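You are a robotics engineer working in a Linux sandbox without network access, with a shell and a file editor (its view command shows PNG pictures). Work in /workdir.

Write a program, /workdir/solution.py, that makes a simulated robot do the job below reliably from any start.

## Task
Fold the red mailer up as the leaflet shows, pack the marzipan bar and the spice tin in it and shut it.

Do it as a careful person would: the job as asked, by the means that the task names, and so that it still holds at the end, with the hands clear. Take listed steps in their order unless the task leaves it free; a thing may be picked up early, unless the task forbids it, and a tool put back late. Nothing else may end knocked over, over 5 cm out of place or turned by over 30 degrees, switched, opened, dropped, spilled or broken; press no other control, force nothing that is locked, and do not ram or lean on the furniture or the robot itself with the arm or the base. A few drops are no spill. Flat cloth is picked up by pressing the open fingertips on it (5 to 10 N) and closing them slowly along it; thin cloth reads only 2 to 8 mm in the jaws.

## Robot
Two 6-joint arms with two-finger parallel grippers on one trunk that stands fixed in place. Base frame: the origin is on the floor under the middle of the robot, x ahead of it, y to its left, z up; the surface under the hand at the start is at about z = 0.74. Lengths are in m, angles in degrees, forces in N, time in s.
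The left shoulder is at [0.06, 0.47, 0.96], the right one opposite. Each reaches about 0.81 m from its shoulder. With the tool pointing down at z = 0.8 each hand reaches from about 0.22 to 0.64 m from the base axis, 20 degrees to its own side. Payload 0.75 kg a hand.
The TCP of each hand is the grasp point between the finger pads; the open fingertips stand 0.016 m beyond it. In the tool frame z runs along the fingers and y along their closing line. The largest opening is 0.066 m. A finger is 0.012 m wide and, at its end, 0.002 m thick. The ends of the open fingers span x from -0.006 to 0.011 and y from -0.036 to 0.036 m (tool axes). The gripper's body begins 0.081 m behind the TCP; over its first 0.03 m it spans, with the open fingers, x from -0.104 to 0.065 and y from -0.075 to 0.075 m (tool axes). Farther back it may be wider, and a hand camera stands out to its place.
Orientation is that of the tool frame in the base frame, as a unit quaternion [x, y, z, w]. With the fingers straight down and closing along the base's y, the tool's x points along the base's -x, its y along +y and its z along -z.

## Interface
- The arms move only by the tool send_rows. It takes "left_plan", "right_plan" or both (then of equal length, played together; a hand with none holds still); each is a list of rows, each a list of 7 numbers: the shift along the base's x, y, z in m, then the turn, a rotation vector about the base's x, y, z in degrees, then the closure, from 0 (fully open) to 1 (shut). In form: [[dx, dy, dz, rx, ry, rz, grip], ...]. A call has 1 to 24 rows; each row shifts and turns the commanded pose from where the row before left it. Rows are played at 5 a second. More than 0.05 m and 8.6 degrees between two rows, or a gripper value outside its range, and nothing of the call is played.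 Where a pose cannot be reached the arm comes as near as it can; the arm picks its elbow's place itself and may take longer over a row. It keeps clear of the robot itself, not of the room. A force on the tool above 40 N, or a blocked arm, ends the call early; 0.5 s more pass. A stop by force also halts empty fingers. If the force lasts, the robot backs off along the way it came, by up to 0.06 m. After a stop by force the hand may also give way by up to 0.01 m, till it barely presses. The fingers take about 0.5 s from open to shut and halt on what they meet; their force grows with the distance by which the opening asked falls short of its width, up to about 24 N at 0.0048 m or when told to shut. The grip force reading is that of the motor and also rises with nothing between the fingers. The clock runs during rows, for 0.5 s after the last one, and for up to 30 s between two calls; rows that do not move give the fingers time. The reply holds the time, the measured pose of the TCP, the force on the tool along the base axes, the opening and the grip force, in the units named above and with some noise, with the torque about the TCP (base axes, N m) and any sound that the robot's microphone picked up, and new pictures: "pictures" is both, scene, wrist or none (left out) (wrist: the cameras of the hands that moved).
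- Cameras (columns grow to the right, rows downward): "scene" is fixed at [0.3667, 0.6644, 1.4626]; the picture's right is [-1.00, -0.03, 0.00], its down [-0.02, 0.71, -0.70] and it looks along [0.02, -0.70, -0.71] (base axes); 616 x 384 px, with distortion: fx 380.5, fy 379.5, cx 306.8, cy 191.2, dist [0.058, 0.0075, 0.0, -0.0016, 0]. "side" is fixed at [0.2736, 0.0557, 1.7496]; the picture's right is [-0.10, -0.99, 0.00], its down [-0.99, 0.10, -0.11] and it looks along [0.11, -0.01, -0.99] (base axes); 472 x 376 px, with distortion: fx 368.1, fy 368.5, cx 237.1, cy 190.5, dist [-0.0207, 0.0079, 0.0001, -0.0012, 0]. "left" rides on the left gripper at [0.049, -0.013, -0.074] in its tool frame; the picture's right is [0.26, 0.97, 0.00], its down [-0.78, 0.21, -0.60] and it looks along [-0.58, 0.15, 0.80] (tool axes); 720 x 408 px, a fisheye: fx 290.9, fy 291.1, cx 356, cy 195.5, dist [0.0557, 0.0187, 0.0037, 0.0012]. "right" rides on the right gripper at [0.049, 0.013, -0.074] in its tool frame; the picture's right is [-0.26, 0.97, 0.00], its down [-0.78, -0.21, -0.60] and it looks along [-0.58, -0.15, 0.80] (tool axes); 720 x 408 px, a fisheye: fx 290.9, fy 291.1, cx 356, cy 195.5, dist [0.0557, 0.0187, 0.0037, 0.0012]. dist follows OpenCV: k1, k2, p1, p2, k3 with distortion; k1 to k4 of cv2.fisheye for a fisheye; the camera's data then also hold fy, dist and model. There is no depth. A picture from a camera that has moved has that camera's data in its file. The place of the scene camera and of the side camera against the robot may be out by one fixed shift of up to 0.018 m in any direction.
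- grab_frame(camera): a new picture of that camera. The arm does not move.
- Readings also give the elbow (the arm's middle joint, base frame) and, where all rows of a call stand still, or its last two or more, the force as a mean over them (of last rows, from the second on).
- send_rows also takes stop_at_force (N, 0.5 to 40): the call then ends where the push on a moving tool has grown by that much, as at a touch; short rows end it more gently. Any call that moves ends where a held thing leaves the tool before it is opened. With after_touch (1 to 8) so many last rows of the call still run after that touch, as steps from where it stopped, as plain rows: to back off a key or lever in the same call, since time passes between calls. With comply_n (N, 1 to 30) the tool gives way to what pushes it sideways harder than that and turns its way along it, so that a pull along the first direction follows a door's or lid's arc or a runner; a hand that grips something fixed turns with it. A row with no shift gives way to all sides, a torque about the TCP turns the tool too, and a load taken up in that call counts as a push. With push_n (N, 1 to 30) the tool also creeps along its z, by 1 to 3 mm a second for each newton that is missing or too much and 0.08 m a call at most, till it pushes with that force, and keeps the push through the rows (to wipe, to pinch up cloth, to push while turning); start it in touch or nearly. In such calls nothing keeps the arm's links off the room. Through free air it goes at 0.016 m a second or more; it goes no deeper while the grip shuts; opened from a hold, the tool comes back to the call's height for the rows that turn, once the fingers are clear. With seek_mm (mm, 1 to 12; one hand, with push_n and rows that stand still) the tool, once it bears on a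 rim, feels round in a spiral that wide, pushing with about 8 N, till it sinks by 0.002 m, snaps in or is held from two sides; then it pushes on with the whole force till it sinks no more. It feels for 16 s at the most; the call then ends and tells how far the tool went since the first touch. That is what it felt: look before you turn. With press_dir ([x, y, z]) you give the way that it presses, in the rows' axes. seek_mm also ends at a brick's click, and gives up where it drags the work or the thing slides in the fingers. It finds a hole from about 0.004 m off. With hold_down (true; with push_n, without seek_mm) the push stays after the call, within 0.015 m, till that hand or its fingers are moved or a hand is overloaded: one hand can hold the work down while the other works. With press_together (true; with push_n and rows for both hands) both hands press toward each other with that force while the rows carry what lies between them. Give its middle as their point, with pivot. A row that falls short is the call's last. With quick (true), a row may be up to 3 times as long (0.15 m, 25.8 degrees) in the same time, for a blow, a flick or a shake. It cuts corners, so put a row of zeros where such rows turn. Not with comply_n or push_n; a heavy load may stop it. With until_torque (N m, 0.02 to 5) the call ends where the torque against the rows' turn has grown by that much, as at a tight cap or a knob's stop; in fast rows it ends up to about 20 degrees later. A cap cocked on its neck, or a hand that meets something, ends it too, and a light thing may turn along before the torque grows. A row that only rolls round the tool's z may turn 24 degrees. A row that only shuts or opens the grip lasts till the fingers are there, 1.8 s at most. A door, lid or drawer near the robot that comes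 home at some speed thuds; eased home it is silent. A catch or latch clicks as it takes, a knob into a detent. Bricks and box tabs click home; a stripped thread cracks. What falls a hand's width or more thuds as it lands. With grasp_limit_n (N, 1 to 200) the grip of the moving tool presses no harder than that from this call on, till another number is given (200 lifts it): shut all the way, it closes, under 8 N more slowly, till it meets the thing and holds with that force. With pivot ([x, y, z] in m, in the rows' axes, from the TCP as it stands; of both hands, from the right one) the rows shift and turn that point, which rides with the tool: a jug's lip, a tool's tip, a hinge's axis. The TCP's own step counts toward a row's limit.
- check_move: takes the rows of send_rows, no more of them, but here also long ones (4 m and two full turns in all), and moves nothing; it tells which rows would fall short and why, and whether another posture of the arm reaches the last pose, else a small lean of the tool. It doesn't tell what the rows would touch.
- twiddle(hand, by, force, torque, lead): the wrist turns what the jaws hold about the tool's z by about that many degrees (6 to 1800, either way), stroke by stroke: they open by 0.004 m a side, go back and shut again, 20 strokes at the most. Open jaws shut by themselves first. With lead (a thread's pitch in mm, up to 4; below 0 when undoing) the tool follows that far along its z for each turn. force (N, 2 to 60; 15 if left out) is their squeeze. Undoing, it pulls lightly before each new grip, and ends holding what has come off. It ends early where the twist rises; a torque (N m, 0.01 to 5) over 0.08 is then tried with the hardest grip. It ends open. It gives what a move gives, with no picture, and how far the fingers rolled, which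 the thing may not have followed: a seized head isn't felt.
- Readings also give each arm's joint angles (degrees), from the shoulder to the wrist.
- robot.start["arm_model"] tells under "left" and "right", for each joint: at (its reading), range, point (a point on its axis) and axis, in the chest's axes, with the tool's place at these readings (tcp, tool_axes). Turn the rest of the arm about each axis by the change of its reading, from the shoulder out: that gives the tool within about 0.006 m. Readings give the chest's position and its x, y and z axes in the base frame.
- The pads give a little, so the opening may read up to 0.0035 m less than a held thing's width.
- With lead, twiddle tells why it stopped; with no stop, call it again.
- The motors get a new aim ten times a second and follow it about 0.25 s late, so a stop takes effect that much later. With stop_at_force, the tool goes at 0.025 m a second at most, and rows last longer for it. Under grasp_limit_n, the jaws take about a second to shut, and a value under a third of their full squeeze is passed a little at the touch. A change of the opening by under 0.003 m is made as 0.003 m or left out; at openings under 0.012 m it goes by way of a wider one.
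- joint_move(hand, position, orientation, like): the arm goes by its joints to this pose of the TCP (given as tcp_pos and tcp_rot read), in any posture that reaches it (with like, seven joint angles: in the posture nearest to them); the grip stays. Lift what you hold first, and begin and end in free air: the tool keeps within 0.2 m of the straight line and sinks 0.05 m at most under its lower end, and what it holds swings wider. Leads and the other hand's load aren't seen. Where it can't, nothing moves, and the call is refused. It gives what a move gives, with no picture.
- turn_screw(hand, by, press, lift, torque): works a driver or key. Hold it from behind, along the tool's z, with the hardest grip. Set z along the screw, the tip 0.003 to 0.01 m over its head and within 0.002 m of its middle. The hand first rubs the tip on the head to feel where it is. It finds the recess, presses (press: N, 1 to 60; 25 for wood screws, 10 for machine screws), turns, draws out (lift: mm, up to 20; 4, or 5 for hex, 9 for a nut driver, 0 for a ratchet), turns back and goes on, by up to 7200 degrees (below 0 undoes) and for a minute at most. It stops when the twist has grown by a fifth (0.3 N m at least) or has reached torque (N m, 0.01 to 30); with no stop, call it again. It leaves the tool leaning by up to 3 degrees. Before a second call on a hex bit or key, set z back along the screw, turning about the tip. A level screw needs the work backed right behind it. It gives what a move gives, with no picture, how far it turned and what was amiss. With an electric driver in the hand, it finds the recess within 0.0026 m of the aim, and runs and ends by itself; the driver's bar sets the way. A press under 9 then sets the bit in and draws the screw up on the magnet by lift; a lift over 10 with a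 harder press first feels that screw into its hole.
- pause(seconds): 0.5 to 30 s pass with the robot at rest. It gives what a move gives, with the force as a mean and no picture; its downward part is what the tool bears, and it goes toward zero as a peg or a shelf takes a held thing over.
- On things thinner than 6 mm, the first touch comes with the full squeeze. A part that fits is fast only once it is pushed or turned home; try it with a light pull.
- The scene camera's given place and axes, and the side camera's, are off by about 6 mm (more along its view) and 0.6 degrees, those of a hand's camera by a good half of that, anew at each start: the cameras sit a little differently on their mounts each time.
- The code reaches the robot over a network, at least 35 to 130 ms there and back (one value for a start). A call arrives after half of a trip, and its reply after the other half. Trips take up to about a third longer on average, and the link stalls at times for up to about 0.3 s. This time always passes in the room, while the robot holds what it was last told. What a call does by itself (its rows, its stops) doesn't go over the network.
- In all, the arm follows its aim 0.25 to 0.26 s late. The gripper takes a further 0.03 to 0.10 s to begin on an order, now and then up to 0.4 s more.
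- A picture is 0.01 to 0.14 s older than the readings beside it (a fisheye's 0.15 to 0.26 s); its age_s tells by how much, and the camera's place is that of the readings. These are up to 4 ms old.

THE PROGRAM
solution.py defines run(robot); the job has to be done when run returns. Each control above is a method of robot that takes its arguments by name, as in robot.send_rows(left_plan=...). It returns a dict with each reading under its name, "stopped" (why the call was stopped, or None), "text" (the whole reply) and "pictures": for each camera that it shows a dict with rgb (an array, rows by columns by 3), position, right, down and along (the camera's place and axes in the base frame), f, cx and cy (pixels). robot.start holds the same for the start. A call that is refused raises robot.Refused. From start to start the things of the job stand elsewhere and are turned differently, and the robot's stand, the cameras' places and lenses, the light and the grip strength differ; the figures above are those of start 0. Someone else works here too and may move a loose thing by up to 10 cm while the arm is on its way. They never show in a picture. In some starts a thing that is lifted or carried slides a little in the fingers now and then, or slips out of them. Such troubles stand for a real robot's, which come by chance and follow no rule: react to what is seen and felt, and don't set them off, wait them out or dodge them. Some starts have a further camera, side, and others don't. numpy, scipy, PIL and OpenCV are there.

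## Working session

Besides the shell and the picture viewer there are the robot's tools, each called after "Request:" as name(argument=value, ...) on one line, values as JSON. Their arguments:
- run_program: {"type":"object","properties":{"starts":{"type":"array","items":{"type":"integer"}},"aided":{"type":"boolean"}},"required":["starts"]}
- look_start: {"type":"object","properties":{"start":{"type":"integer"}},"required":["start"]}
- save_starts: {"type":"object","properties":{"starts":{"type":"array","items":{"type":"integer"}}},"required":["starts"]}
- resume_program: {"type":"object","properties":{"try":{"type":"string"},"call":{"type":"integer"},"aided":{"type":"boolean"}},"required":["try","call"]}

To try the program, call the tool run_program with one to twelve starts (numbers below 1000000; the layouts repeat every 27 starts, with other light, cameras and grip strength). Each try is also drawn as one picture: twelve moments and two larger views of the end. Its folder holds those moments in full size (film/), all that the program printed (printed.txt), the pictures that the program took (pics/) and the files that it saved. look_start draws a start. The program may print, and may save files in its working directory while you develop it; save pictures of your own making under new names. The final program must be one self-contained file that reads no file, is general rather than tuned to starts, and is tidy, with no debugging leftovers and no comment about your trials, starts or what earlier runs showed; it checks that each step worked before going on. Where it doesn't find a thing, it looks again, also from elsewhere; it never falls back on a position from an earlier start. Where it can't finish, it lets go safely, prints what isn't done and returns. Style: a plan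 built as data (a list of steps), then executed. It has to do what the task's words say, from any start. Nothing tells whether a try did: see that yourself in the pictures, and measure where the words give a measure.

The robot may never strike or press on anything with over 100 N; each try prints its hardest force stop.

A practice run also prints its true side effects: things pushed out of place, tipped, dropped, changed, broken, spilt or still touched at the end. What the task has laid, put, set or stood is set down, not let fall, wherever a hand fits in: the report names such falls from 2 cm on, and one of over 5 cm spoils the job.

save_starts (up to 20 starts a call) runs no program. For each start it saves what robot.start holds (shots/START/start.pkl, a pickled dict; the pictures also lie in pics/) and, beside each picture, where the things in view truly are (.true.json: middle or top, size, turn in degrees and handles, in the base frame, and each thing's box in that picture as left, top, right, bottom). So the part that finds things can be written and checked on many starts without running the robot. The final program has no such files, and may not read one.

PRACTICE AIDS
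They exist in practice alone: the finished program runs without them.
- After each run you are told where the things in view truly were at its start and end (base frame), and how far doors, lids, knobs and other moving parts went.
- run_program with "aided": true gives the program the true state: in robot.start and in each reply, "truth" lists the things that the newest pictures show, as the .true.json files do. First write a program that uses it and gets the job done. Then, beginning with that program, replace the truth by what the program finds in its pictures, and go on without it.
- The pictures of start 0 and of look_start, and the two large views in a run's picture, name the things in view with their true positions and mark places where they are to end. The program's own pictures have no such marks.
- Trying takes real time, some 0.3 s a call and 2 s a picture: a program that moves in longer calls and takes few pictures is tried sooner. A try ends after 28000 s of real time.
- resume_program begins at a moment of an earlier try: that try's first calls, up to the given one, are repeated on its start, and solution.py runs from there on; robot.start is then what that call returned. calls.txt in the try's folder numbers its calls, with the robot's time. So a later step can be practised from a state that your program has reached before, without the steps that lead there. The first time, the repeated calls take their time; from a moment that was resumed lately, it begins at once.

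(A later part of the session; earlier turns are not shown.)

```bash
cd /workdir; cat src/h_pack.py src/d_find.py; cat /tmp/d.py; cat tools/dry2.py
```

```text
# ---------------------------------------------------------------- packing

def grasp_of(lean):
    """The tool's pose in an item's axes, leaning so far along its length."""
    return spin(-Y * lean, 5 * Z) @ tool_at(5 * Z, -Z, X)


def strain(rig, hand, poses):
    """By how much a hand, at these poses, is short of room around it and in its joints."""
    q = np.array([rig.estimate.joints(hand, pose) for pose in poses])
    panels, others = solids(rig.estimate.placed()), hand_balls(rig.tool(other(hand)), FULL_OPENING)
    room = np.array([room_around(hand_balls(pose, FULL_OPENING), others, panels)[1:] for pose in poses])
    short = np.c_[15 - room, abs(q[:, [3, 5]]) - 155, q[:, 4] - 112, 28 - q[:, 2]].clip(0).max(0)
    turns = abs(np.diff(q[:, 5]))
    return short.sum() + turns.sum() / 60 + 100 * (turns.max() > 120)


def locate(rig, item):
    """The x, y and yaw of an item, looked for from one place after another."""
    views = []
    for x, y in ((360, 330), (360, 450), (340, 210), (480, 330), (330, 90)):
        rig.swing({item.hand: aim_in(np.eye(4), item.hand, tool_at([x, y, 1000], -Z, Y), FULL_OPENING)})
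        views = views[-1:] + [rig.look(item.hand)]
        place = find_item(rig.estimate, views, item)
        if place is not None:
            return place
    raise Trouble(f'the {item.name} is not to be seen')


def holds(rig, item):
    return abs(rig.width[item.hand] - item.size[1]) < 5


def take_up(rig, item, place, leans, way):
    """Homes in on an item and grips it in the way that suits its poses on the way; gives the grasp and those poses."""
    hand = item.hand

    def at(height):
        return Aim(standing(*place, height) @ grasp, FULL_OPENING)

    def cost(choice):
        return strain(rig, hand, [pose @ grasp_of(choice[1]) for pose in way(choice[0])]) + abs(choice[1]) / 8

    for _ in range(5):
        place, lean = min(((place + turn * Z, lean) for turn in range(-360, 361, 180) for lean in leans), key=cost)
        grasp = grasp_of(lean)
        rig.swing({hand: at(75)})
        for height, lower in ((75, 26), (26, 0)):
            seen = find_item(rig.estimate, [rig.look(hand)], item)
            if seen is None:
                raise Trouble(f'the {item.name} is not where it was')
            seen[2] += 180 * round((place[2] - seen[2]) / 180)
            if np.linalg.norm(seen - place) > 14:
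                rig.follow({hand: [at(75)]}, pace=12)
                place = seen
                break
            place = seen
            rig.follow({hand: [at(height), at(lower)]}, pace=9)
            rig.settle([hand] if lower else [])
        else:
            rig.grip(hand, 0, grasp_limit_n=item.squeeze)
            if holds(rig, item):
                return grasp, way(place)
            raise Trouble(f'the fingers have not found the {item.name}')
    raise Trouble(f'the {item.name} does not keep still')


def carry(rig, item, grasp, poses, pace):
    """Takes a held item through these poses; a hand that loses it is to leave straight upward."""
    hand = item.hand
    try:
        rig.follow({hand: [Aim(pose @ grasp, 0) for pose in poses]}, pace=pace)
        if not holds(rig, item):
            raise Trouble(f'the {item.name} has slipped out')
    except Trouble:
        if not holds(rig, item):
            rig.trail[hand] = []
            rig.follow({hand: [above(Aim(rig.tool(hand), 0), 50)]}, pace=10)
            rig.trail[hand] = []
        raise


def set_down(rig, item, grasp, pose, opening):
    """Lowers a held item to this pose, allowing for any slide in the fingers, and lets go."""
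    hand = item.hand
    rig.settle([hand])
    slid = apply(find_held(rig.estimate, rig.look(hand), item, grasp), TIP) - apply(grasp, TIP)
    grasp = shift(slid) @ grasp
    carry(rig, item, grasp, [shift(8 * Z) @ pose, pose], 4)
    rig.follow({hand: [moved(rig.aimed(hand), force=-1.5 * Z)]})
    rig.grip(hand, opening, grasp_limit_n=200)
    rig.follow({hand: [above(rig.aimed(hand), 90)]}, pace=12)
    rig.trail[hand] = []


def park(rig, item):
    """Sets an item aside, clear of where the hands will work."""
    goal = np.array([300, 375 * item.side, 90 * item.side])

    def way(place):
        return [standing(*place)] + [standing(*between, 14) for between in np.linspace(place, goal, 6)]

    grasp, poses = take_up(rig, item, locate(rig, item), (0, 15, -15, 28, -28), way)
    carry(rig, item, grasp, poses[1:], 10)
    set_down(rig, item, grasp, standing(*goal), FULL_OPENING)
    place = find_item(rig.estimate, [rig.look(item.hand)], item)
    if place is None or np.hypot(*(place - goal)[:2]) > 40:
        raise Trouble(f'the {item.name} has not been set aside')


def pack(rig, item):
    """Lays an item in the middle of the mailer; the hand leans away from the lid."""
    box, turn = rig.estimate.box, rig.estimate.place[2]

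    def in_box(rise, x=0, y=0):
        height = item.height + rise + item.size[1] / 2 * sin(item.tilt)
        return box @ shift([item.x + x, y, height]) @ spin(-Y * item.tilt, 5 * Z) @ spin(Z * item.yaw)

    def way(place):
        near = [*apply(box, [-25, 170 * item.side, 0])[:2], turn + item.yaw]
        return ([standing(*place)] + [standing(*between, 105) for between in np.linspace(place, near, 5)]
                + [in_box(100 - item.height, -25, 130 * item.side), in_box(100 - item.height, -8)])

    rig.swing({other(item.hand): rig.aim(other(item.hand), stance([-60, 260, 150], -90, 60), FULL_OPENING)})
    grasp, poses = take_up(rig, item, locate(rig, item), [item.lean], way)
    carry(rig, item, grasp, poses[1:] + [in_box(18)], 12)
    set_down(rig, item, grasp, in_box(0), min(FULL_OPENING, item.size[1] + 12))
    rig.grip(item.hand, FULL_OPENING)
    place = find_item(rig.estimate, [rig.look(item.hand)], item, item.height)
    if place is None or (abs(apply(inverse(box) @ standing(*place), item.corners)[:, :2]) > [58, 82]).any():
        raise Trouble(f'the {item.name} does not lie in the mailer')


# ---------------------------------------------------------------- finding

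def standing(x, y, yaw, height=0.0):
    return shift([x, y, TABLE + height]) @ spin(Z * yaw)


def climb(score, start, steps):
    """The best place (x, y, yaw) near the start, and its score."""
    place, best = np.array(start, float), score(start)
    ways = np.stack(np.meshgrid(*[(-1, 0, 1)] * 3), -1).reshape(-1, 3)
    ways = ways[np.isin(abs(ways).sum(1), (1, 2))] * [1, 1, 0.5]
    for step in steps:
        for _ in range(6):
            scores = [score(place + step * way) for way in ways]
            if max(scores) <= best:
                break
            place, best = place + step * ways[np.argmax(scores)], max(scores)
    return place, best


class Canvas:
    """Draws shapes as a camera would see them, to weigh them against what it does see."""

    def __init__(self, estimate, view, pro, contra):
        self.estimate, self.view, self.eye = estimate, view, estimate.camera(view)
        self.evidence = view.evidence(pro, contra)

    def pixels(self, points):
        return self.estimate.pixels(self.view, self.eye, points)

    def cover(self, shapes, convex=False):
        mask = np.zeros(self.evidence.shape, np.uint8)
        corners = np.int32(((self.pixels(np.vstack(shapes)) + 0.5) / COARSE - 0.5) * 16)
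        for polygon in np.split(corners, np.cumsum([len(shape) for shape in shapes[:-1]], dtype=int)):
            cv2.fillPoly(mask, [cv2.convexHull(polygon) if convex else polygon], 1, shift=4)
        return mask > 0

    def weigh(self, shapes, convex=False):
        return self.evidence[self.cover(shapes, convex)].sum()

    def stripes(self, poses, names):
        """How well the picture bears out those cut faces of these panels that it ought to show."""
        points = np.vstack([apply(poses[name], PANELS[name].rim[PANELS[name].cut]) for name in names])
        outward = np.vstack([PANELS[name].outward[PANELS[name].cut] @ poses[name][:3, :3].T for name in names])
        rays, pixels = points - self.eye[:3, 3], self.pixels(points)
        shown = self.view.inside(pixels) & ((unit(rays) * outward).sum(1) < -0.3)
        shown[shown] = first_hit(poses, self.eye[:3, 3], rays[shown]) > 0.98
        return sample(self.view.stripe_evidence, pixels[shown]).sum()


def card_canvases(estimate, views):
    return [Canvas(estimate, view, view.red, view.ground) for view in views]


def best_place(estimate, canvases, starts, steps):
    """Where the mailer, folded as it is thought to be, best covers the red."""
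    shapes = [apply(pose, PANELS[name].shape) for name, pose in fold_up(estimate.angles).items()]

    def score(place):
        pose = standing(*place)
        return sum(canvas.weigh([apply(pose, shape) for shape in shapes]) for canvas in canvases)

    return max((climb(score, start, steps) for start in starts), key=lambda found: found[1])[0]


def best_state(estimate, canvases, crease):
    """The angle of one crease that best covers the red, and lays the cut faces on their pale stripes."""
    moving, known = carried_by(crease), estimate.angles
    others = [apply(pose, PANELS[name].shape) for name, pose in estimate.placed().items() if name not in moving]
    uncovered = [canvas.evidence * ~canvas.cover(others) for canvas in canvases]

    def score(state):
        poses = estimate.placed(state)
        shapes = [apply(poses[name], PANELS[name].shape) for name in moving]
        total = -min(1.5 * max(abs(angle - known[name]) for name, angle in state.items()), 50)
        return total + sum(evidence[canvas.cover(shapes)].sum() + canvas.stripes(poses, moving)
                           for canvas, evidence in zip(canvases, uncovered))

    states = states_of(crease)
    return max([{name: known[name] for name in states[0]}] + states, key=score)


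def fits(estimate, views):
    borne, gainsaid = estimate.agreement(views)
    return borne > 15 * len(views) and gainsaid < 0.15 * borne


def fitted(estimate, views, creases, starts):
    """A new estimate, with the mailer sought from these places on and these creases at any angle."""
    prior = estimate.loosened()
    canvases = card_canvases(prior, views)
    prior.put(best_place(prior, canvases, starts, (16, 8, 4, 2)), 4, 2)
    result = deepcopy(prior)
    for attempt in range(3):
        changed = attempt == 0
        for crease in creases:
            state = best_state(result, canvases, crease)
            if attempt == 0 or any(abs(angle - result.angles[name]) > 5 for name, angle in state.items()):
                changed = True
                for name, angle in state.items():
                    prior.expect(name, angle, 5)
                    result.expect(name, angle, 5)
        if not changed:
            break
        prior.put(best_place(result, canvases, [result.place], (3,)), 4, 2)
        result = deepcopy(prior)
        result.update(views)
        canvases = card_canvases(result, views)
    return result


def places_around(place):
    return [place, *(place + np.diag([70, 70, 35])), *(place - np.diag([70, 70, 35]))]


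def calibrated(estimate, views):
    """A new estimate, with the arms' geometry fitted to these pictures of the flat blank."""
    result = deepcopy(estimate)
    canvases = card_canvases(result, views)
    place = best_place(result, canvases, places_around(result.place), (24, 12, 6))
    result.put(place, 15, 5)
    eyes = [result.box @ inverse(standing(*best_place(result, [canvas], [place], (8, 4, 2)))) @ canvas.eye
            for canvas in canvases]
    result.update(views, (25, 20, 16, 12, 8, 5, 4, 3, 3), eyes)
    result.calibration = result.mean.copy(), result.cov.copy()
    return result


class Item:
    """A flat block of one colour; how it is gripped, and the x, yaw, height and tilt at which it is packed."""

    def __init__(self, name, hand, size, colour, squeeze, lean, packed):
        self.name, self.hand, self.size, self.colour = name, hand, np.array(size), colour
        self.squeeze, self.lean, (self.x, self.yaw, self.height, self.tilt) = squeeze, lean, packed
        self.side = 1 if hand == 'left' else -1
        length, width, height = self.size / 2
        self.corners = np.array([(a * x, b * y, z) for x, y in ((length, width - 5), (length - 5, width), (0, width))
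                                 for a in (-1, 1) for b in (-1, 1) for z in (0, 2 * height)])


TIN = Item('spice tin', 'right', (86, 53, 18), 'green', 12, 12, (2, 0, CARD, 0))
BAR = Item('marzipan bar', 'left', (110, 45, 18), 'cream', 5, 0, (8, 90, CARD + 18, 14))


def find_item(estimate, views, item, height=0.0):
    """The x, y and yaw of an item that lies flat at this height, or None."""
    canvases = [Canvas(estimate, view, getattr(view, item.colour), view.table | view.red) for view in views]
    cells = np.stack(np.meshgrid(np.arange(215, EASEL - 10, 5), np.arange(-540, 541, 5)), -1)
    tops = np.concatenate([cells, np.full((*cells.shape[:2], 1), TABLE + height + item.size[2])], -1)
    seen = sum(sample(canvas.evidence.clip(0), canvas.pixels(tops) / COARSE) for canvas in canvases)
    likely = cv2.GaussianBlur(seen, (0, 0), 4)
    start = cells[np.unravel_index(likely.argmax(), likely.shape)]

    def score(place):
        return sum(canvas.weigh([apply(standing(*place, height), item.corners)], True) for canvas in canvases)

    place = max((climb(score, [*start, yaw], (12, 6, 3)) for yaw in range(0, 180, 30)), key=lambda found: found[1])[0]
    place = climb(score, place, (3, 1.5, 0.7))[0]
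    covered = np.concatenate([canvas.evidence[canvas.cover([apply(standing(*place, height), item.corners)], True)]
                              for canvas in canvases])
    own, foreign = covered.clip(0).sum(), -covered.clip(None, 0).sum()
    return place if own > max(40, 0.4 * len(covered)) and foreign < 0.25 * own else None


def find_held(estimate, view, item, grasp):
    """The grasp as it now is, if the item has slid or turned between the fingers."""
    canvas = Canvas(estimate, view, getattr(view, item.colour), view.table | view.red)
    tool = estimate.tool(view.hand, view.q)

    def slid(way):
        return spin(Y * way[2], apply(grasp, TIP)) @ shift([way[0], 0, way[1]])

    def score(way):
        cost = 8 * np.linalg.norm(way * np.array([1, 3, 3]))
        return canvas.weigh([apply(tool @ inverse(grasp) @ slid(way), item.corners)], True) - cost

    return inverse(slid(climb(score, np.zeros(3), (6, 3, 1.5))[0])) @ grasp
src=open('/workdir/src/g_fold.py').read()
def variant(a,b):
    assert a in src; exec(src.replace(a,b).split('def lock_side')[0]+'def fold_wing'+src.replace(a,b).split('def fold_wing')[1],globals())
for v in ('43, 75','43, 60','46, 66','48, 75'):
    variant('43, 75',v); print(v); dry(fold_back,(),FAR,HALF,BACK)
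for v in ('46, -105','48, -110','46, -118'):
    variant('46, -105',v); print(v); dry(raise_back,(),NEAR,{},HALF)
# dry run of the real skills: dry(func, args, box, angles)
exec(open('/workdir/tools/check.py').read())
_on=on; _last={}
def on(panel,point,angles):
    global _last
    _last={k:v for k,v in angles.items()} if len(angles)<8 else {}
    return _on(panel,point,angles)
_fold_up=fold_up
_moved=moved
class Dry(Rig):
    def __init__(s, box, angles):
        s.estimate=E=Estimate({}); E.put(box,1,1); s.ang=dict(angles); s.at={}; s.n=0; s.load={h:np.zeros(3) for h in HANDS}; s.force=dict(s.load)
        for k,v in angles.items(): E.expect(k,v,1)
        s.width={h:0 for h in HANDS}; s.moments=[]; s.bad={}; s.tags={}; s.holder=None; s.clicks=0; s.trail={h:[] for h in HANDS}; s.slide=None
        E.update=lambda *a:0; E.agreement=lambda *a:(99,0); s.box0=E.box
    def aim(s,hand,pose,opening=0,force=(0,0,0)):
        global _last
        a=Rig.aim(s,hand,pose,opening,force); a.folds={k.replace('left',hand):v for k,v in _last.items()}; _last={}; return a
    def aimed(s,h): return s.at[h]
    def tool(s,h): return s.at[h].pose if h in s.at else sided(h,tool_at([300,400,1000],-Z))
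    def miss(s,h): return np.zeros(3)
    settle=learn=look=call=lambda *a,**k: None
    def swing(s,aims):
        s.q={h:backward(h,s.at[h].pose if h in s.at else aims[h].pose if h in aims else s.tool(h)) for h in HANDS}; s.opening={h:s.at[h].opening if h in s.at else 0 for h in HANDS}
        s.ang=s.estimate.angles
        qs={h:w for h,w in s.routes(aims).items() if h in s.at}
        for t in range(1,12) if qs else ():
            at=dict(s.at); at.update({h:Aim(forward(h,w[t])[0],aims[h].opening) for h,w in qs.items()})
            for k,v in gaps(s.estimate.box,s.ang,at).items():
                if v<(-5 if k[0]=='hands' else 8) and k[0] in ['hands']+[h[0] for h in qs]: s.bad.setdefault('SWING %s:%s/%s'%(k[0],k[1][:4],short(k[2])),[]).append((s.n+1,v))
        s.follow({h:[Aim(a.pose,a.opening)] for h,a in aims.items()},swing=True)
    def grip(s,h,w,**k): a=s.at[h]; s.follow({h:[Aim(a.pose,w or getattr(s,'thick',0))]}); return s.width[h]
    def drive(s,paths,*a,**k): s.follow(paths,drive=True)
    def follow(s,paths,*a,**kw):
        box=s.estimate.box
        for i in range(max(map(len,paths.values()))):
            old={} if kw.get('swing') else dict(s.at)
            for h,p in paths.items():
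                s.at[h]=p[min(i,len(p)-1)]
                for k,v in getattr(s.at[h],'folds',{}).items(): s.ang[k]=max(v,min(s.ang.get(k,0),s.rest.get(k.split()[-1],0))) if not kw.get('drive') else max(v,min(s.ang.get(k,0),s.rest.get(k.split()[-1],0)))
                if s.at[h].opening==0 and hasattr(s,'thick'): s.at[h]=Aim(s.at[h].pose,s.thick)
                s.width[h]=s.at[h].opening
            if s.slide is not None and kw.get('drive'):
                sh=min(1,(i+1)/4); box=standing(*s.estimate.place+(s.slide-s.estimate.place)*sh**np.array([.7,.7,1]))
            s.n+=1; s.moments.append((box,dict(s.ang),dict(s.at)))
            tag='%d%s'%(s.n,''.join('/%d'%v for h in paths for v in getattr(s.at[h],'folds',{}).values()))
            for k,v in gaps(*s.moments[-1]).items():
                if s.only and k[2] not in('platform','leaflet',''): continue
                if v<(-1 if k[1][:3]=='tip' and k[2]=='table' else -9 if k[1][:3]=='tip' else -2 if k[1][:3]=='fin' else 6 if k[2] in('platform','leaflet') else -5 if k[0]=='hands' else 3): s.bad.setdefault('%s:%s/%s'%(k[0],k[1][:4],short(k[2])),[]).append((s.n,v))
            for h,pose in [(h,blend(old.get(h,a).pose@shift(TIP),a.pose@shift(TIP),t)@shift(-TIP)) for h,a in s.at.items() for t in (.2,.4,.6,.8,1)]:
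                q=backward(h,pose); d=np.linalg.norm(pose[:3,3]-WRIST*pose[:3,2]-SHOULDER[h])
                for k,v,bad in (('reach',d,d>592),('bend',q[4],q[4]<12 or q[4]>120),('roll4',q[3],abs(q[3])>167),('roll6',q[5],abs(q[5])>167),('shoulder',q[1],q[1]>77)):
                    if bad: s.bad.setdefault(h[0]+':'+k,[]).append((s.n,v))
            s.tags[s.n]=tag
def tell(r,head=''):
    out=[]
    for k,v in r.bad.items():
        rows=sorted({n for n,_ in v}); runs=[[rows[0]]]
        for n in rows[1:]:
            if n==runs[-1][-1]+1: runs[-1].append(n)
            else: runs.append([n])
        out.append('%s %.0f..%.0f @%s'%(k,min(x for _,x in v),max(x for _,x in v),','.join((r.tags[u[0]] if not r.only else str(u[0]))+('-%d'%u[-1] if len(u)>1 else '') for u in runs[:3])))
    if out or not r.only: print(head,' | '.join(out))
def dry(func,args=(),box=(412,0,0),angles={},after={},lookouts=None,only=False,show=(),az=150,el=30,cols=4,rest={},**kw):
    r=Dry(box,angles); r.only=only; r.rest=dict(dict(back=50,front=0,ear=92,wing=0),**rest); vars(r).update(kw)
    for l in (lookouts or [LOW])[-1:]: look_from(r,l)
    func(r,*args)
    for k,v in after.items(): r.estimate.expect(k,v,1)
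    for l in lookouts or [LOW]: look_from(r,l)
    tell(r,'%s%s %s:'%(func.__name__,[a for a in args if isinstance(a,str)],tuple(int(v) for v in box)))
    if show: sheet([render(*r.moments[i-1],az=az,el=el,tag=str(i)) for i in show],cols)
    return r
HALF={'back':51,'left wing':14}; BACK=dict(HALF,back=87); W=dict(HALF,back=72,front=83); EARSR=dict(W,**{'right back ear':97,'right front ear':97},back=70,front=71)
EARS=dict(EARSR,**{'left back ear':97,'left front ear':97})
def side(h,o,t,i): return {h+' outer':o,h+' top':t,h+' inner':i}
def locked(h): return dict(side(h,90,82,98),**{h+' back ear':90,h+' front ear':90},back=88,front=88)
LIFTR=dict(EARS,**side('right',14,24,4)); KNEER=dict(EARS,**side('right',10,63,2)); UP=dict(KNEER,back=88,front=85); RIGHT=dict(UP,**locked('right'))
LIFTL=dict(RIGHT,**side('left',14,24,4)); KNEEL=dict(RIGHT,**side('left',10,63,2)); TRAY=dict(RIGHT,**locked('left')); WL=dict(TRAY,**{'left wing':94}); WINGS=dict(WL,**{'right wing':94}); TUCK=dict(WINGS,tuck=49); SHUT=dict(TUCK,lid=91,tuck=88)
ALL=[(raise_back,(),NEAR,{},HALF,None),(fold_back,(),FAR,HALF,BACK,None),(fold_front,(),FAR,BACK,W,None),(fold_ears,('right',),CENTRAL,W,EARSR,None),(fold_ears,('left',),CENTRAL,EARSR,EARS,None),
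 (lift_side,('right',),CENTRAL,EARS,LIFTR,None),(bend_knee,('right',),CENTRAL,LIFTR,KNEER,None),(stand_walls,(),CENTRAL,KNEER,UP,None),(roll_side,('right',),CENTRAL,UP,RIGHT,None),
 (lift_side,('left',),CENTRAL,RIGHT,LIFTL,None),(bend_knee,('left',),CENTRAL,LIFTL,KNEEL,None),(roll_side,('left',),CENTRAL,KNEEL,TRAY,None),
 (fold_wing,('left',),CENTRAL,TRAY,WL,[LOW,HIGH]),(fold_wing,('right',),CENTRAL,WL,WINGS,[LOW,HIGH]),(fold_tuck,(),CENTRAL,WINGS,TUCK,[LOW,HIGH]),(shut_lid,(),CENTRAL,TUCK,SHUT,[LOW,HIGH])]
_lock=lock_side
def lock_side(*a):
    with suppress(Trouble): _lock(*a)
exec(sys.argv[1])
```

```bash
cd /workdir; cat src/a_geom.py src/b_card.py; cat dev/dbg.py; cat tools/mk.sh tools/lg.sh dev/o.py
```

```text
from contextlib import suppress
from copy import deepcopy

import cv2
import numpy as np
from scipy.ndimage import map_coordinates
from scipy.optimize import least_squares
from scipy.spatial.transform import Rotation

# Lengths are in mm and angles in degrees; a pose is a 4 x 4 matrix.
HANDS = ('left', 'right')
TABLE = 740.0
EASEL = 630.0  # nothing of the leaflet's easel stands nearer than this
X, Y, Z = np.eye(3)
RAD = np.pi / 180


def sin(a):
    return np.sin(np.radians(a))


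def cos(a):
    return np.cos(np.radians(a))


def unit(v):
    v = np.asarray(v, float)
    return v / (np.linalg.norm(v, axis=-1, keepdims=True) + 1e-12)


def shift(v):
    pose = np.eye(4)
    pose[:3, 3] = v
    return pose


def spin(vector, about=(0, 0, 0)):
    """The turn by a rotation vector about a point."""
    pose = np.eye(4)
    pose[:3, :3] = cv2.Rodrigues(np.asarray(vector, float) * RAD)[0]
    pose[:3, 3] = about - pose[:3, :3] @ np.asarray(about, float)
    return pose


def rotation_vector(matrix):
    return Rotation.from_matrix(matrix[:3, :3]).as_rotvec(degrees=True)


def apply(pose, points):
    return np.asarray(points, float) @ pose[:3, :3].T + pose[:3, 3]


def inverse(pose):
    result = np.eye(4)
    result[:3, :3] = pose[:3, :3].T
    result[:3, 3] = -pose[:3, :3].T @ pose[:3, 3]
    return result


def blend(a, b, share):
    pose = spin(rotation_vector(b @ inverse(a)) * share) @ a
    pose[:3, 3] = a[:3, 3] + (b[:3, 3] - a[:3, 3]) * share
    return pose


# ---------------------------------------------------------------- arms

SHOULDER = {'left': np.array([60.0, 470, 960]), 'right': np.array([60.0, -470, 960])}
UPPER_ARM, FOREARM, WRIST = 305.9, 300.0, 199.7


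def forward(hand, q, longer=(0, 0)):
    """The tool's pose at joint angles q, the joints' axes and points on them."""
    waist = spin(Z * q[0])
    upper = waist @ spin(Y * (q[1] - 90))
    fore = upper @ spin(Y * q[2])
    rolled = fore @ spin(X * q[3])
    bent = rolled @ spin(Y * q[4])
    elbow = SHOULDER[hand] + upper[:3, 0] * (UPPER_ARM + longer[0])
    wrist = elbow + fore[:3, 0] * (FOREARM + longer[1])
    pose = bent @ spin(X * q[5]) @ spin(Y * 90)
    pose[:3, 3] = wrist + bent[:3, 0] * WRIST
    axes = np.array([Z, waist[:3, 1], waist[:3, 1], fore[:3, 0], rolled[:3, 1], bent[:3, 0]])
    return pose, axes, np.array([SHOULDER[hand], SHOULDER[hand], elbow, wrist, wrist, wrist])


def backward(hand, pose, longer=(0, 0)):
    """The joint angles that put the tool at this pose."""
    a, b = UPPER_ARM + longer[0], FOREARM + longer[1]
    w = pose[:3, 3] - WRIST * pose[:3, 2] - SHOULDER[hand]
    d = min(np.linalg.norm(w), a + b - 0.1)
    waist = np.arctan2(w[1], w[0]) / RAD
    rise = (np.arctan2(w[2], np.hypot(w[0], w[1])) + np.arccos((a * a + d * d - b * b) / (2 * a * d))) / RAD
    elbow = 180 - np.arccos((a * a + b * b - d * d) / (2 * a * b)) / RAD
    local = inverse(spin(Z * waist) @ spin(Y * (elbow - rise))) @ pose
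    bend = np.arccos(np.clip(local[0, 2], -1, 1)) / RAD
    roll = np.arctan2(local[1, 2], -local[2, 2]) / RAD
    local = inverse(spin(X * roll) @ spin(Y * bend)) @ local
    return np.array([waist, 90 - rise, elbow, roll, bend, np.arctan2(local[2, 1], local[1, 1]) / RAD])


def read_pose(reply, hand):
    pose = shift(np.array(reply[hand + '_tcp_pos']) * 1000)
    pose[:3, :3] = Rotation.from_quat(reply[hand + '_tcp_rot']).as_matrix()
    return pose


# ---------------------------------------------------------------- cameras

def camera_pose(picture):
    pose = shift(np.array(picture['position']) * 1000)
    pose[:3, :3] = Rotation.from_matrix(np.c_[picture['right'], picture['down'], picture['along']]).as_matrix()
    return pose


def to_pixels(picture, points):
    """Where points, given in a fisheye camera's own axes, lie in its picture."""
    k = picture['dist']
    r = np.hypot(points[..., 0], points[..., 1]) + 1e-9
    t = np.arctan2(r, points[..., 2])
    s = t * (1 + t**2 * (k[0] + t**2 * (k[1] + t**2 * (k[2] + t**2 * k[3])))) / r
    return points[..., :2] * s[..., None] * [picture['f'], picture['fy']] + [picture['cx'], picture['cy']]


def to_rays(picture, pixels):
    k = picture['dist']
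    p = (np.asarray(pixels, float) - [picture['cx'], picture['cy']]) / [picture['f'], picture['fy']]
    t = r = np.linalg.norm(p, axis=-1, keepdims=True) + 1e-9
    for _ in range(10):
        t = r / (1 + t**2 * (k[0] + t**2 * (k[1] + t**2 * (k[2] + t**2 * k[3]))))
    return np.concatenate([p / r * np.sin(t), np.cos(t)], -1)


def sample(image, pixels):
    return map_coordinates(image, [pixels[..., 1], pixels[..., 0]], order=1, mode='nearest')


# ---------------------------------------------------------------- the mailer's blank
# Its own axes: x from the floor's middle toward the lid, y to the left, z up from the table.

CARD = 2.8
RIM = 66.3  # the height of a finished side wall
MOST_FACES = 14


def mirrored(half):
    return half + [(x, -y) for x, y in half[::-1]]


def describe_blank():
    """For each panel: its parent, its crease (a point, and the axis it folds up about) and its outline."""
    panels = {
        'floor': (None, None, None, mirrored([(-56.5, 98.3), (56.5, 98.3)])),
        'front': ('floor', (-56.5, 0), Y, mirrored([(-119.1, 94.5), (-56.5, 94.5)])),
        'back': ('floor', (56.5, 0), -Y, mirrored([(56.5, 94.5), (119.7, 94.5)])),
        'lid': ('back', (119.7, 0), -Y, mirrored([(119.7, 87.5), (229, 87.5)])),
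        'tuck': ('lid', (229, 0), -Y,
                 mirrored([(229, 80), (268, 80), (275.3, 78.3), (281.2, 73.5), (284.6, 67), (285.6, 60)])),
    }
    ear = [(61, 95), (117.7, 95), (115.8, 121.2), (102.4, 145.6), (64.5, 145.6), (61, 142)]
    wing = [(122.7, 87), (129.8, 103.9), (144.8, 121.5), (171, 139.2), (204.7, 139.2), (222.5, 87)]
    for side, s in zip(HANDS, (1, -1)):
        for name, parent, crease, outline in (
                ('front ear', 'front', 95, [(-x, y) for x, y in ear]),
                ('back ear', 'back', 95, ear),
                ('outer', 'floor', 98.3, [(-58.2, 98.3), (58.2, 98.3), (58.2, 161.3), (-58.2, 161.3)]),
                ('top', side + ' outer', 161.3, [(-54.2, 161.3), (54.2, 161.3), (54, 168), (-54, 168)]),
                ('inner', side + ' top', 168, [(-54, 168), (54, 168), (51.1, 228.1), (-51.1, 228.1)]),
                ('wing', 'lid', 87, wing)):
            panels[f'{side} {name}'] = (parent, (0, s * crease), s * X, [(x, s * y) for x, y in outline])
    return panels


def points_along(corners, spacing, offset=0.0):
    """Points along a polygon's sides, and the side that each lies on."""
    counts = np.maximum(np.linalg.norm(np.roll(corners, -1, 0) - corners, axis=1) // spacing, 1).astype(int)
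    side = np.repeat(np.arange(len(corners)), counts)
    share = np.concatenate([(np.arange(count) + offset) / count for count in counts])[:, None]
    return corners[side] + share * (np.roll(corners, -1, 0) - corners)[side], side


class Panel:
    """A flat convex piece of the blank."""

    def __init__(self, name, parent, crease, axis, outline):
        self.parent, self.axis = parent, axis
        self.crease = crease and np.array([*crease, CARD / 2])
        self.corners = corners = np.array(outline, float)
        normals = unit((np.roll(corners, -1, 0) - corners)[:, ::-1] * [1, -1])
        normals *= np.sign(((corners - corners.mean(0)) * normals).sum(1))[:, None]
        self.normals = np.resize(np.vstack([np.c_[normals, 0 * normals[:, 0]], Z, -Z]), (MOST_FACES, 3))
        self.limits = np.resize(np.r_[(corners * normals).sum(1), CARD, 0], MOST_FACES)
        middle = np.c_[corners, np.full(len(corners), CARD / 2)]
        self.shape = points_along(middle, 20)[0]
        rim, side = points_along(middle, 4, 0.5)
        notch = (name == 'front') & (rim[:, 0] < -119) & (abs(rim[:, 1]) < 12)
        tabs = (abs(rim[:, 1]) > 228) & (abs(abs(rim[:, 0]) - 30) < 12)
        self.rim, self.outward = rim[~notch & ~tabs], self.normals[side[~notch & ~tabs]]
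        self.cut = None

    def holds(self, points):
        return (points @ self.normals.T < self.limits).all(1)


def make_panels():
    """The panels, each knowing which points of its rim are cut and which lie on a crease."""
    panels = {name: Panel(name, *data) for name, data in describe_blank().items()}
    for panel in panels.values():
        panel.cut = ~np.any([next_one.holds(panel.rim + panel.outward) for next_one in panels.values()], 0)
    return panels


PANELS = make_panels()
CREASES = list(PANELS)[1:]


def fold_up(angles):
    """The pose of each panel, in the mailer's axes, at these crease angles."""
    poses = {'floor': np.eye(4)}
    for name in CREASES:
        panel = PANELS[name]
        poses[name] = poses[panel.parent] @ spin(panel.axis * angles.get(name, 0), panel.crease)
    return poses


def solids(poses):
    """The outward normals of the faces of the panels at these poses, and how far out along them the faces lie."""
    normals = np.array([PANELS[name].normals @ pose[:3, :3].T for name, pose in poses.items()])
    limits = [PANELS[name].limits + own @ pose[:3, 3] for own, (name, pose) in zip(normals, poses.items())]
    return normals, np.array(limits)


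def first_hit(poses, origin, rays):
    """How far along each ray it meets the first panel, or infinity."""
    normals, limits = solids(poses)
    rate = normals @ rays.T
    reach = (limits - normals @ origin)[..., None] / np.where(abs(rate) < 1e-9, 1e-9, rate)
    enters, leaves = np.where(rate < -1e-9, reach, 0).max(1), np.where(rate < -1e-9, np.inf, reach).min(1)
    return np.where(enters < leaves, enters, np.inf).min(0)


def carried_by(crease):
    """The panels that move when this crease bends."""
    return [crease] + [name for child in CREASES if PANELS[child].parent == crease for name in carried_by(child)]


def rolled(side, outer, knee):
    """The crease angles of a side, by that of its outer wall and the bend from there to its inner wall."""
    top = np.interp(knee, (0, 20, 45, 135, 150, 180), (0, 11, 33, 122, 115, 90))
    return {side + ' outer': outer, side + ' top': top, side + ' inner': knee - top}


def states_of(crease):
    """The angles that a crease may stand at; an outer wall stands for its whole side."""
    if crease.endswith('outer'):
        return [rolled(crease.split()[0], outer, knee) for outer in range(0, 97, 6) for knee in range(0, 181, 12)]
    least, most, step = {'front': (0, 106, 3), 'back': (0, 102, 2), 'lid': (-8, 100, 2), 'tuck': (-5, 115, 5),
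                         'ear': (-24, 128, 4), 'wing': (-4, 128, 4)}[crease.split()[-1]]
    return [{crease: angle} for angle in range(least, most, step)]

# ======================= development only
import pickle, builtins, base64, zlib, time
np.set_printoptions(precision=1, suppress=True, linewidth=200, formatter={'float': lambda v: '%.1f' % v, 'int': str})
_log = open('log.txt','w')
def log(*a): builtins.print(*a, file=_log, flush=True)
SHORT = {'front wall':'F','back wall':'B','lid':'lid','tuck flap':'tuck'}
for _a in ('left','right'):
    for _b,_c in (('front ear','fe'),('back ear','be'),('outer wall','o'),('wall top','t'),('inner wall','i'),('lid wing','w')): SHORT[_a+' '+_b]=_a[0].upper()+_c
LONG = {v: k.replace('front wall','front').replace('back wall','back').replace(' flap','').replace('outer wall','outer').replace('inner wall','inner').replace('wall top','top').replace('lid wing','wing') for k, v in SHORT.items()}
def things(r):
    T = r.get('truth') or []
    return T['things'] if isinstance(T, dict) else T
def ang(r): return {SHORT[t['name'][11:]]:t['now'] for t in things(r) if 'now' in t}
def tr(r, keys=None):
    m = [t for t in things(r) if t['name']=='red mailer']; a = ang(r)
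    m = '(%.0f,%.0f,%.0f y%.0f t%s)' % (*np.array(m[0]['centre'])*1000, m[0]['yaw']+90, m[0]['tilt']) if m else ''
    return m+' '+' '.join('%s=%.1f' % (k, a[k]) for k in (keys or sorted(a)) if k in a and (keys or abs(a[k])>0.5))
class Spy:
    def __init__(s, robot): s.r = robot; s.start = robot.start; s.Refused = robot.Refused; s.n = 0; s.rig = None; s.f = open('hist.pkl','wb'); s.step = ''; s.last = robot.start; s.known = {}
    def __getattr__(s, k):
        def f(**a):
            try: r = getattr(s.r, k)(**a)
            except s.Refused as e: log('   REFUSED', k, str(e)[:300]); raise
            s.n += 1; fr = sys._getframe(1); where = []
            while fr and fr.f_code.co_name != 'attempt': where.append('%s:%d' % (fr.f_code.co_name, fr.f_lineno)); fr = fr.f_back
            for l in r.get('text','').split('\n'):
                if not l.startswith(('stops so far','left_','right_','time_s','chest','left joints','right joints')) and k != 'grab_frame' and l: log('   TEXT', s.n, l[:200])
            if r.get('truth'): s.last = r
            s.known.update({t['name']: t for t in things(r)})
            if s.rig and 'left_tcp_pos' in r:
                g = s.rig; B = inverse(g.estimate.box)
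                tips = {h: (apply(B@g.estimate.tool(h, backward(h, read_pose(r, h))), TIP), apply(B@g.aimed(h).pose, TIP)) for h in HANDS}
                pickle.dump((s.n, k, s.step, where[::-1], tips, g.estimate.place, {h: (g.sent[h], g.goal[h], g.force[h], g.load[h], g.bias[h]) for h in HANDS}, {k: v for k, v in r.items() if k not in ('pictures','text')}), s.f); s.f.flush()
            return r
        return f
import sys
def keep(rig, index):
    d = {k: v for k, v in vars(rig).items() if k not in ('robot','reply','estimate')}
    pickle.dump((d, vars(rig.estimate), rig.robot.n, index, rig.reply['time_s'], rig.reply['left_tcp_pos'][0]), open('state_%04d.pkl' % rig.robot.n,'wb'))
def off_truth(rig, keys=()):
    E = rig.estimate; r = rig.robot.last; m = [t for t in things(r) if t['name']=='red mailer']; A = {LONG[k]: v for k, v in ang(r).items()}; B = {v: k for k, v in LONG.items()}
    s = 'place %s' % E.place
    if m: s += ' err %s t%s' % (E.place-[m[0]['centre'][0]*1000, m[0]['centre'][1]*1000, m[0]['yaw']+90], m[0]['tilt'])
    return s+' '+' '.join('%s=%.0f/%s' % (B[k], v, '%.0f' % A[k] if k in A else '?') for k, v in E.angles.items() if k in keys or k.replace('top','outer').replace('inner','outer') in keys or abs(v-A.get(k, v)) > 7)
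_look = Rig.look
def look(rig, hand):
    v = _look(rig, hand); v.n = rig.robot.n; return v
Rig.look = look
def dump(rig, tag, views, *rest):
    pickle.dump(([(v.hand, v.n, {k: x for k, x in v.picture.items() if k != 'rgb'}, v.q, v.opening) for v in views], [vars(x) if isinstance(x, Estimate) else x for x in rest], rig.robot.last.get('truth')), open('%s_%04d.pkl' % (tag, rig.robot.n),'wb'))
RIG = [None]
_attempt, _survey, _fitted, _press_down, _approach, _find_item, _find_held, _renew, _calibrated = attempt, survey, fitted, press_down, approach, find_item, find_held, Rig.renew, calibrated
def attempt(rig, step):
    index = PLAN.index(step); rig.robot.step = step.name
    if index >= STOP: raise SystemExit
    keep(rig, index); log('STEP', index, step.name, 'call', rig.robot.n, 't', rig.reply['time_s'])
    amiss = _attempt(rig, step)
    if amiss: log('  AMISS', amiss)
    return amiss
def survey(rig, creases, guesses, lookouts=(LOW,)):
    _survey(rig, creases, guesses, lookouts); log('  survey', rig.robot.n, off_truth(rig, creases))
def fitted(estimate, views, creases, starts):
    found = _fitted(estimate, views, creases, starts); ok = fits(found, views)
    dump(RIG[0], 'fit' if ok else 'nofit', views, estimate, found, creases, starts)
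    b, g = found.agreement(views)
    if not ok or g > 0.08*b: log('    fit', ok, b, g, found.place)
    return found
def calibrated(estimate, views):
    for i, v in enumerate(views): v.n = RIG[0].robot.n-10+3*(i//2)+i % 2
    found = _calibrated(estimate, views); dump(RIG[0], 'cal', views, estimate, found); old = RIG[0].estimate; RIG[0].estimate = found
    log('  cal', [tuple(map(int, found.agreement([v]))) for v in views], off_truth(RIG[0])); RIG[0].estimate = old; return found
def press_down(rig, spots, force):
    try: _press_down(rig, spots, force)
    finally:
        if any(abs(rig.miss(h)).max() > 4 for h in spots): log('    pressed', rig.robot.n, *[(h[0], rig.miss(h)) for h in spots])
def approach(rig, aims):
    rig.swing(aims); views = [rig.look(hand) for hand in aims]; b, g = rig.estimate.agreement(views, 12, carried_by('lid')); dump(rig, 'app', views, rig.estimate)
    if g > 10: log('    approach', rig.robot.n, b, g)
    if g > max(25, b): raise Trouble('the mailer is not where it was')
    return views
def find_item(estimate, views, item, height=0.0):
    p = _find_item(estimate, views, item, height); rig = RIG[0]; t = rig.robot.known.get(item.name); dump(rig, 'item', views, estimate, item.name, height); d = ''
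    if t and p is not None: d = p-[t['centre'][0]*1000, t['centre'][1]*1000, t['yaw']]; d[2] = (d[2]+90) % 180-90
    log('    item', rig.robot.n, item.name[:5], p, 'err', d, '' if not t or t['tilt'] < 3 else 'tilt %s' % t['tilt']); return p
def find_held(estimate, view, item, grasp):
    g = _find_held(estimate, view, item, grasp); rig = RIG[0]; t = rig.robot.known.get(item.name); dump(rig, 'held', [view], estimate, item.name, grasp); d = ''
    if t: d = apply(estimate.tool(view.hand, view.q)@inverse(g), [0,0,9])-np.array(t['centre'])*1000
    log('    held', rig.robot.n, 'w %.1f' % rig.width[item.hand], apply(g, TIP), rotation_vector(g@inverse(grasp)), 'err', d, t and t['tilt']); return g
def renew(rig, hand):
    before = rig.q[hand]-rig.goal[hand]; _renew(rig, hand); log('    renew', rig.robot.n, hand, before, '->', rig.q[hand]-rig.goal[hand])
Rig.renew = renew
_run = run; STOP = 99; STATES = {}
def run(robot):
    spy = Spy(robot)
    if robot.start['time_s'] < 1:
        global Rig
        class Rig(Rig):
            def __init__(s, r): super().__init__(r); spy.rig = RIG[0] = s
        with suppress(SystemExit): _run(spy)
    else:
        t, p = robot.start['time_s'], robot.start['left_tcp_pos'][0]
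        d, e, spy.n, index = pickle.loads(zlib.decompress(base64.b64decode(STATES[min(STATES, key=lambda k: abs(k[0]-t)+abs(k[1]-p)*100)])))[:4]
        rig = spy.rig = RIG[0] = Rig.__new__(Rig); vars(rig).update(d); rig.robot = spy; rig.take(robot.start); rig.estimate = Estimate(e['mounts']); vars(rig.estimate).update(e)
        with suppress(SystemExit): log('LEFT OVER', [s.name for s in carry_out(rig, PLAN[START if 'START' in globals() else index:])])
    log('END', spy.n, RIG[0].reply['time_s'], tr(spy.last))
#!/bin/sh
cd /workdir; cat src/[a-y]_*.py dev/dbg.py "$@" > solution.py; python3 -m py_compile solution.py
#!/bin/sh
cd /workdir; date; n=$(ls runs | tail -1 | cut -c1-3); for d in runs/${n}_*; do echo == $d; grep -v '^miss' $d/log.txt | tail -${1:-200} | cut -c1-200; tail -5 $d/printed.txt | cut -c1-200; done
STOP = 99
```

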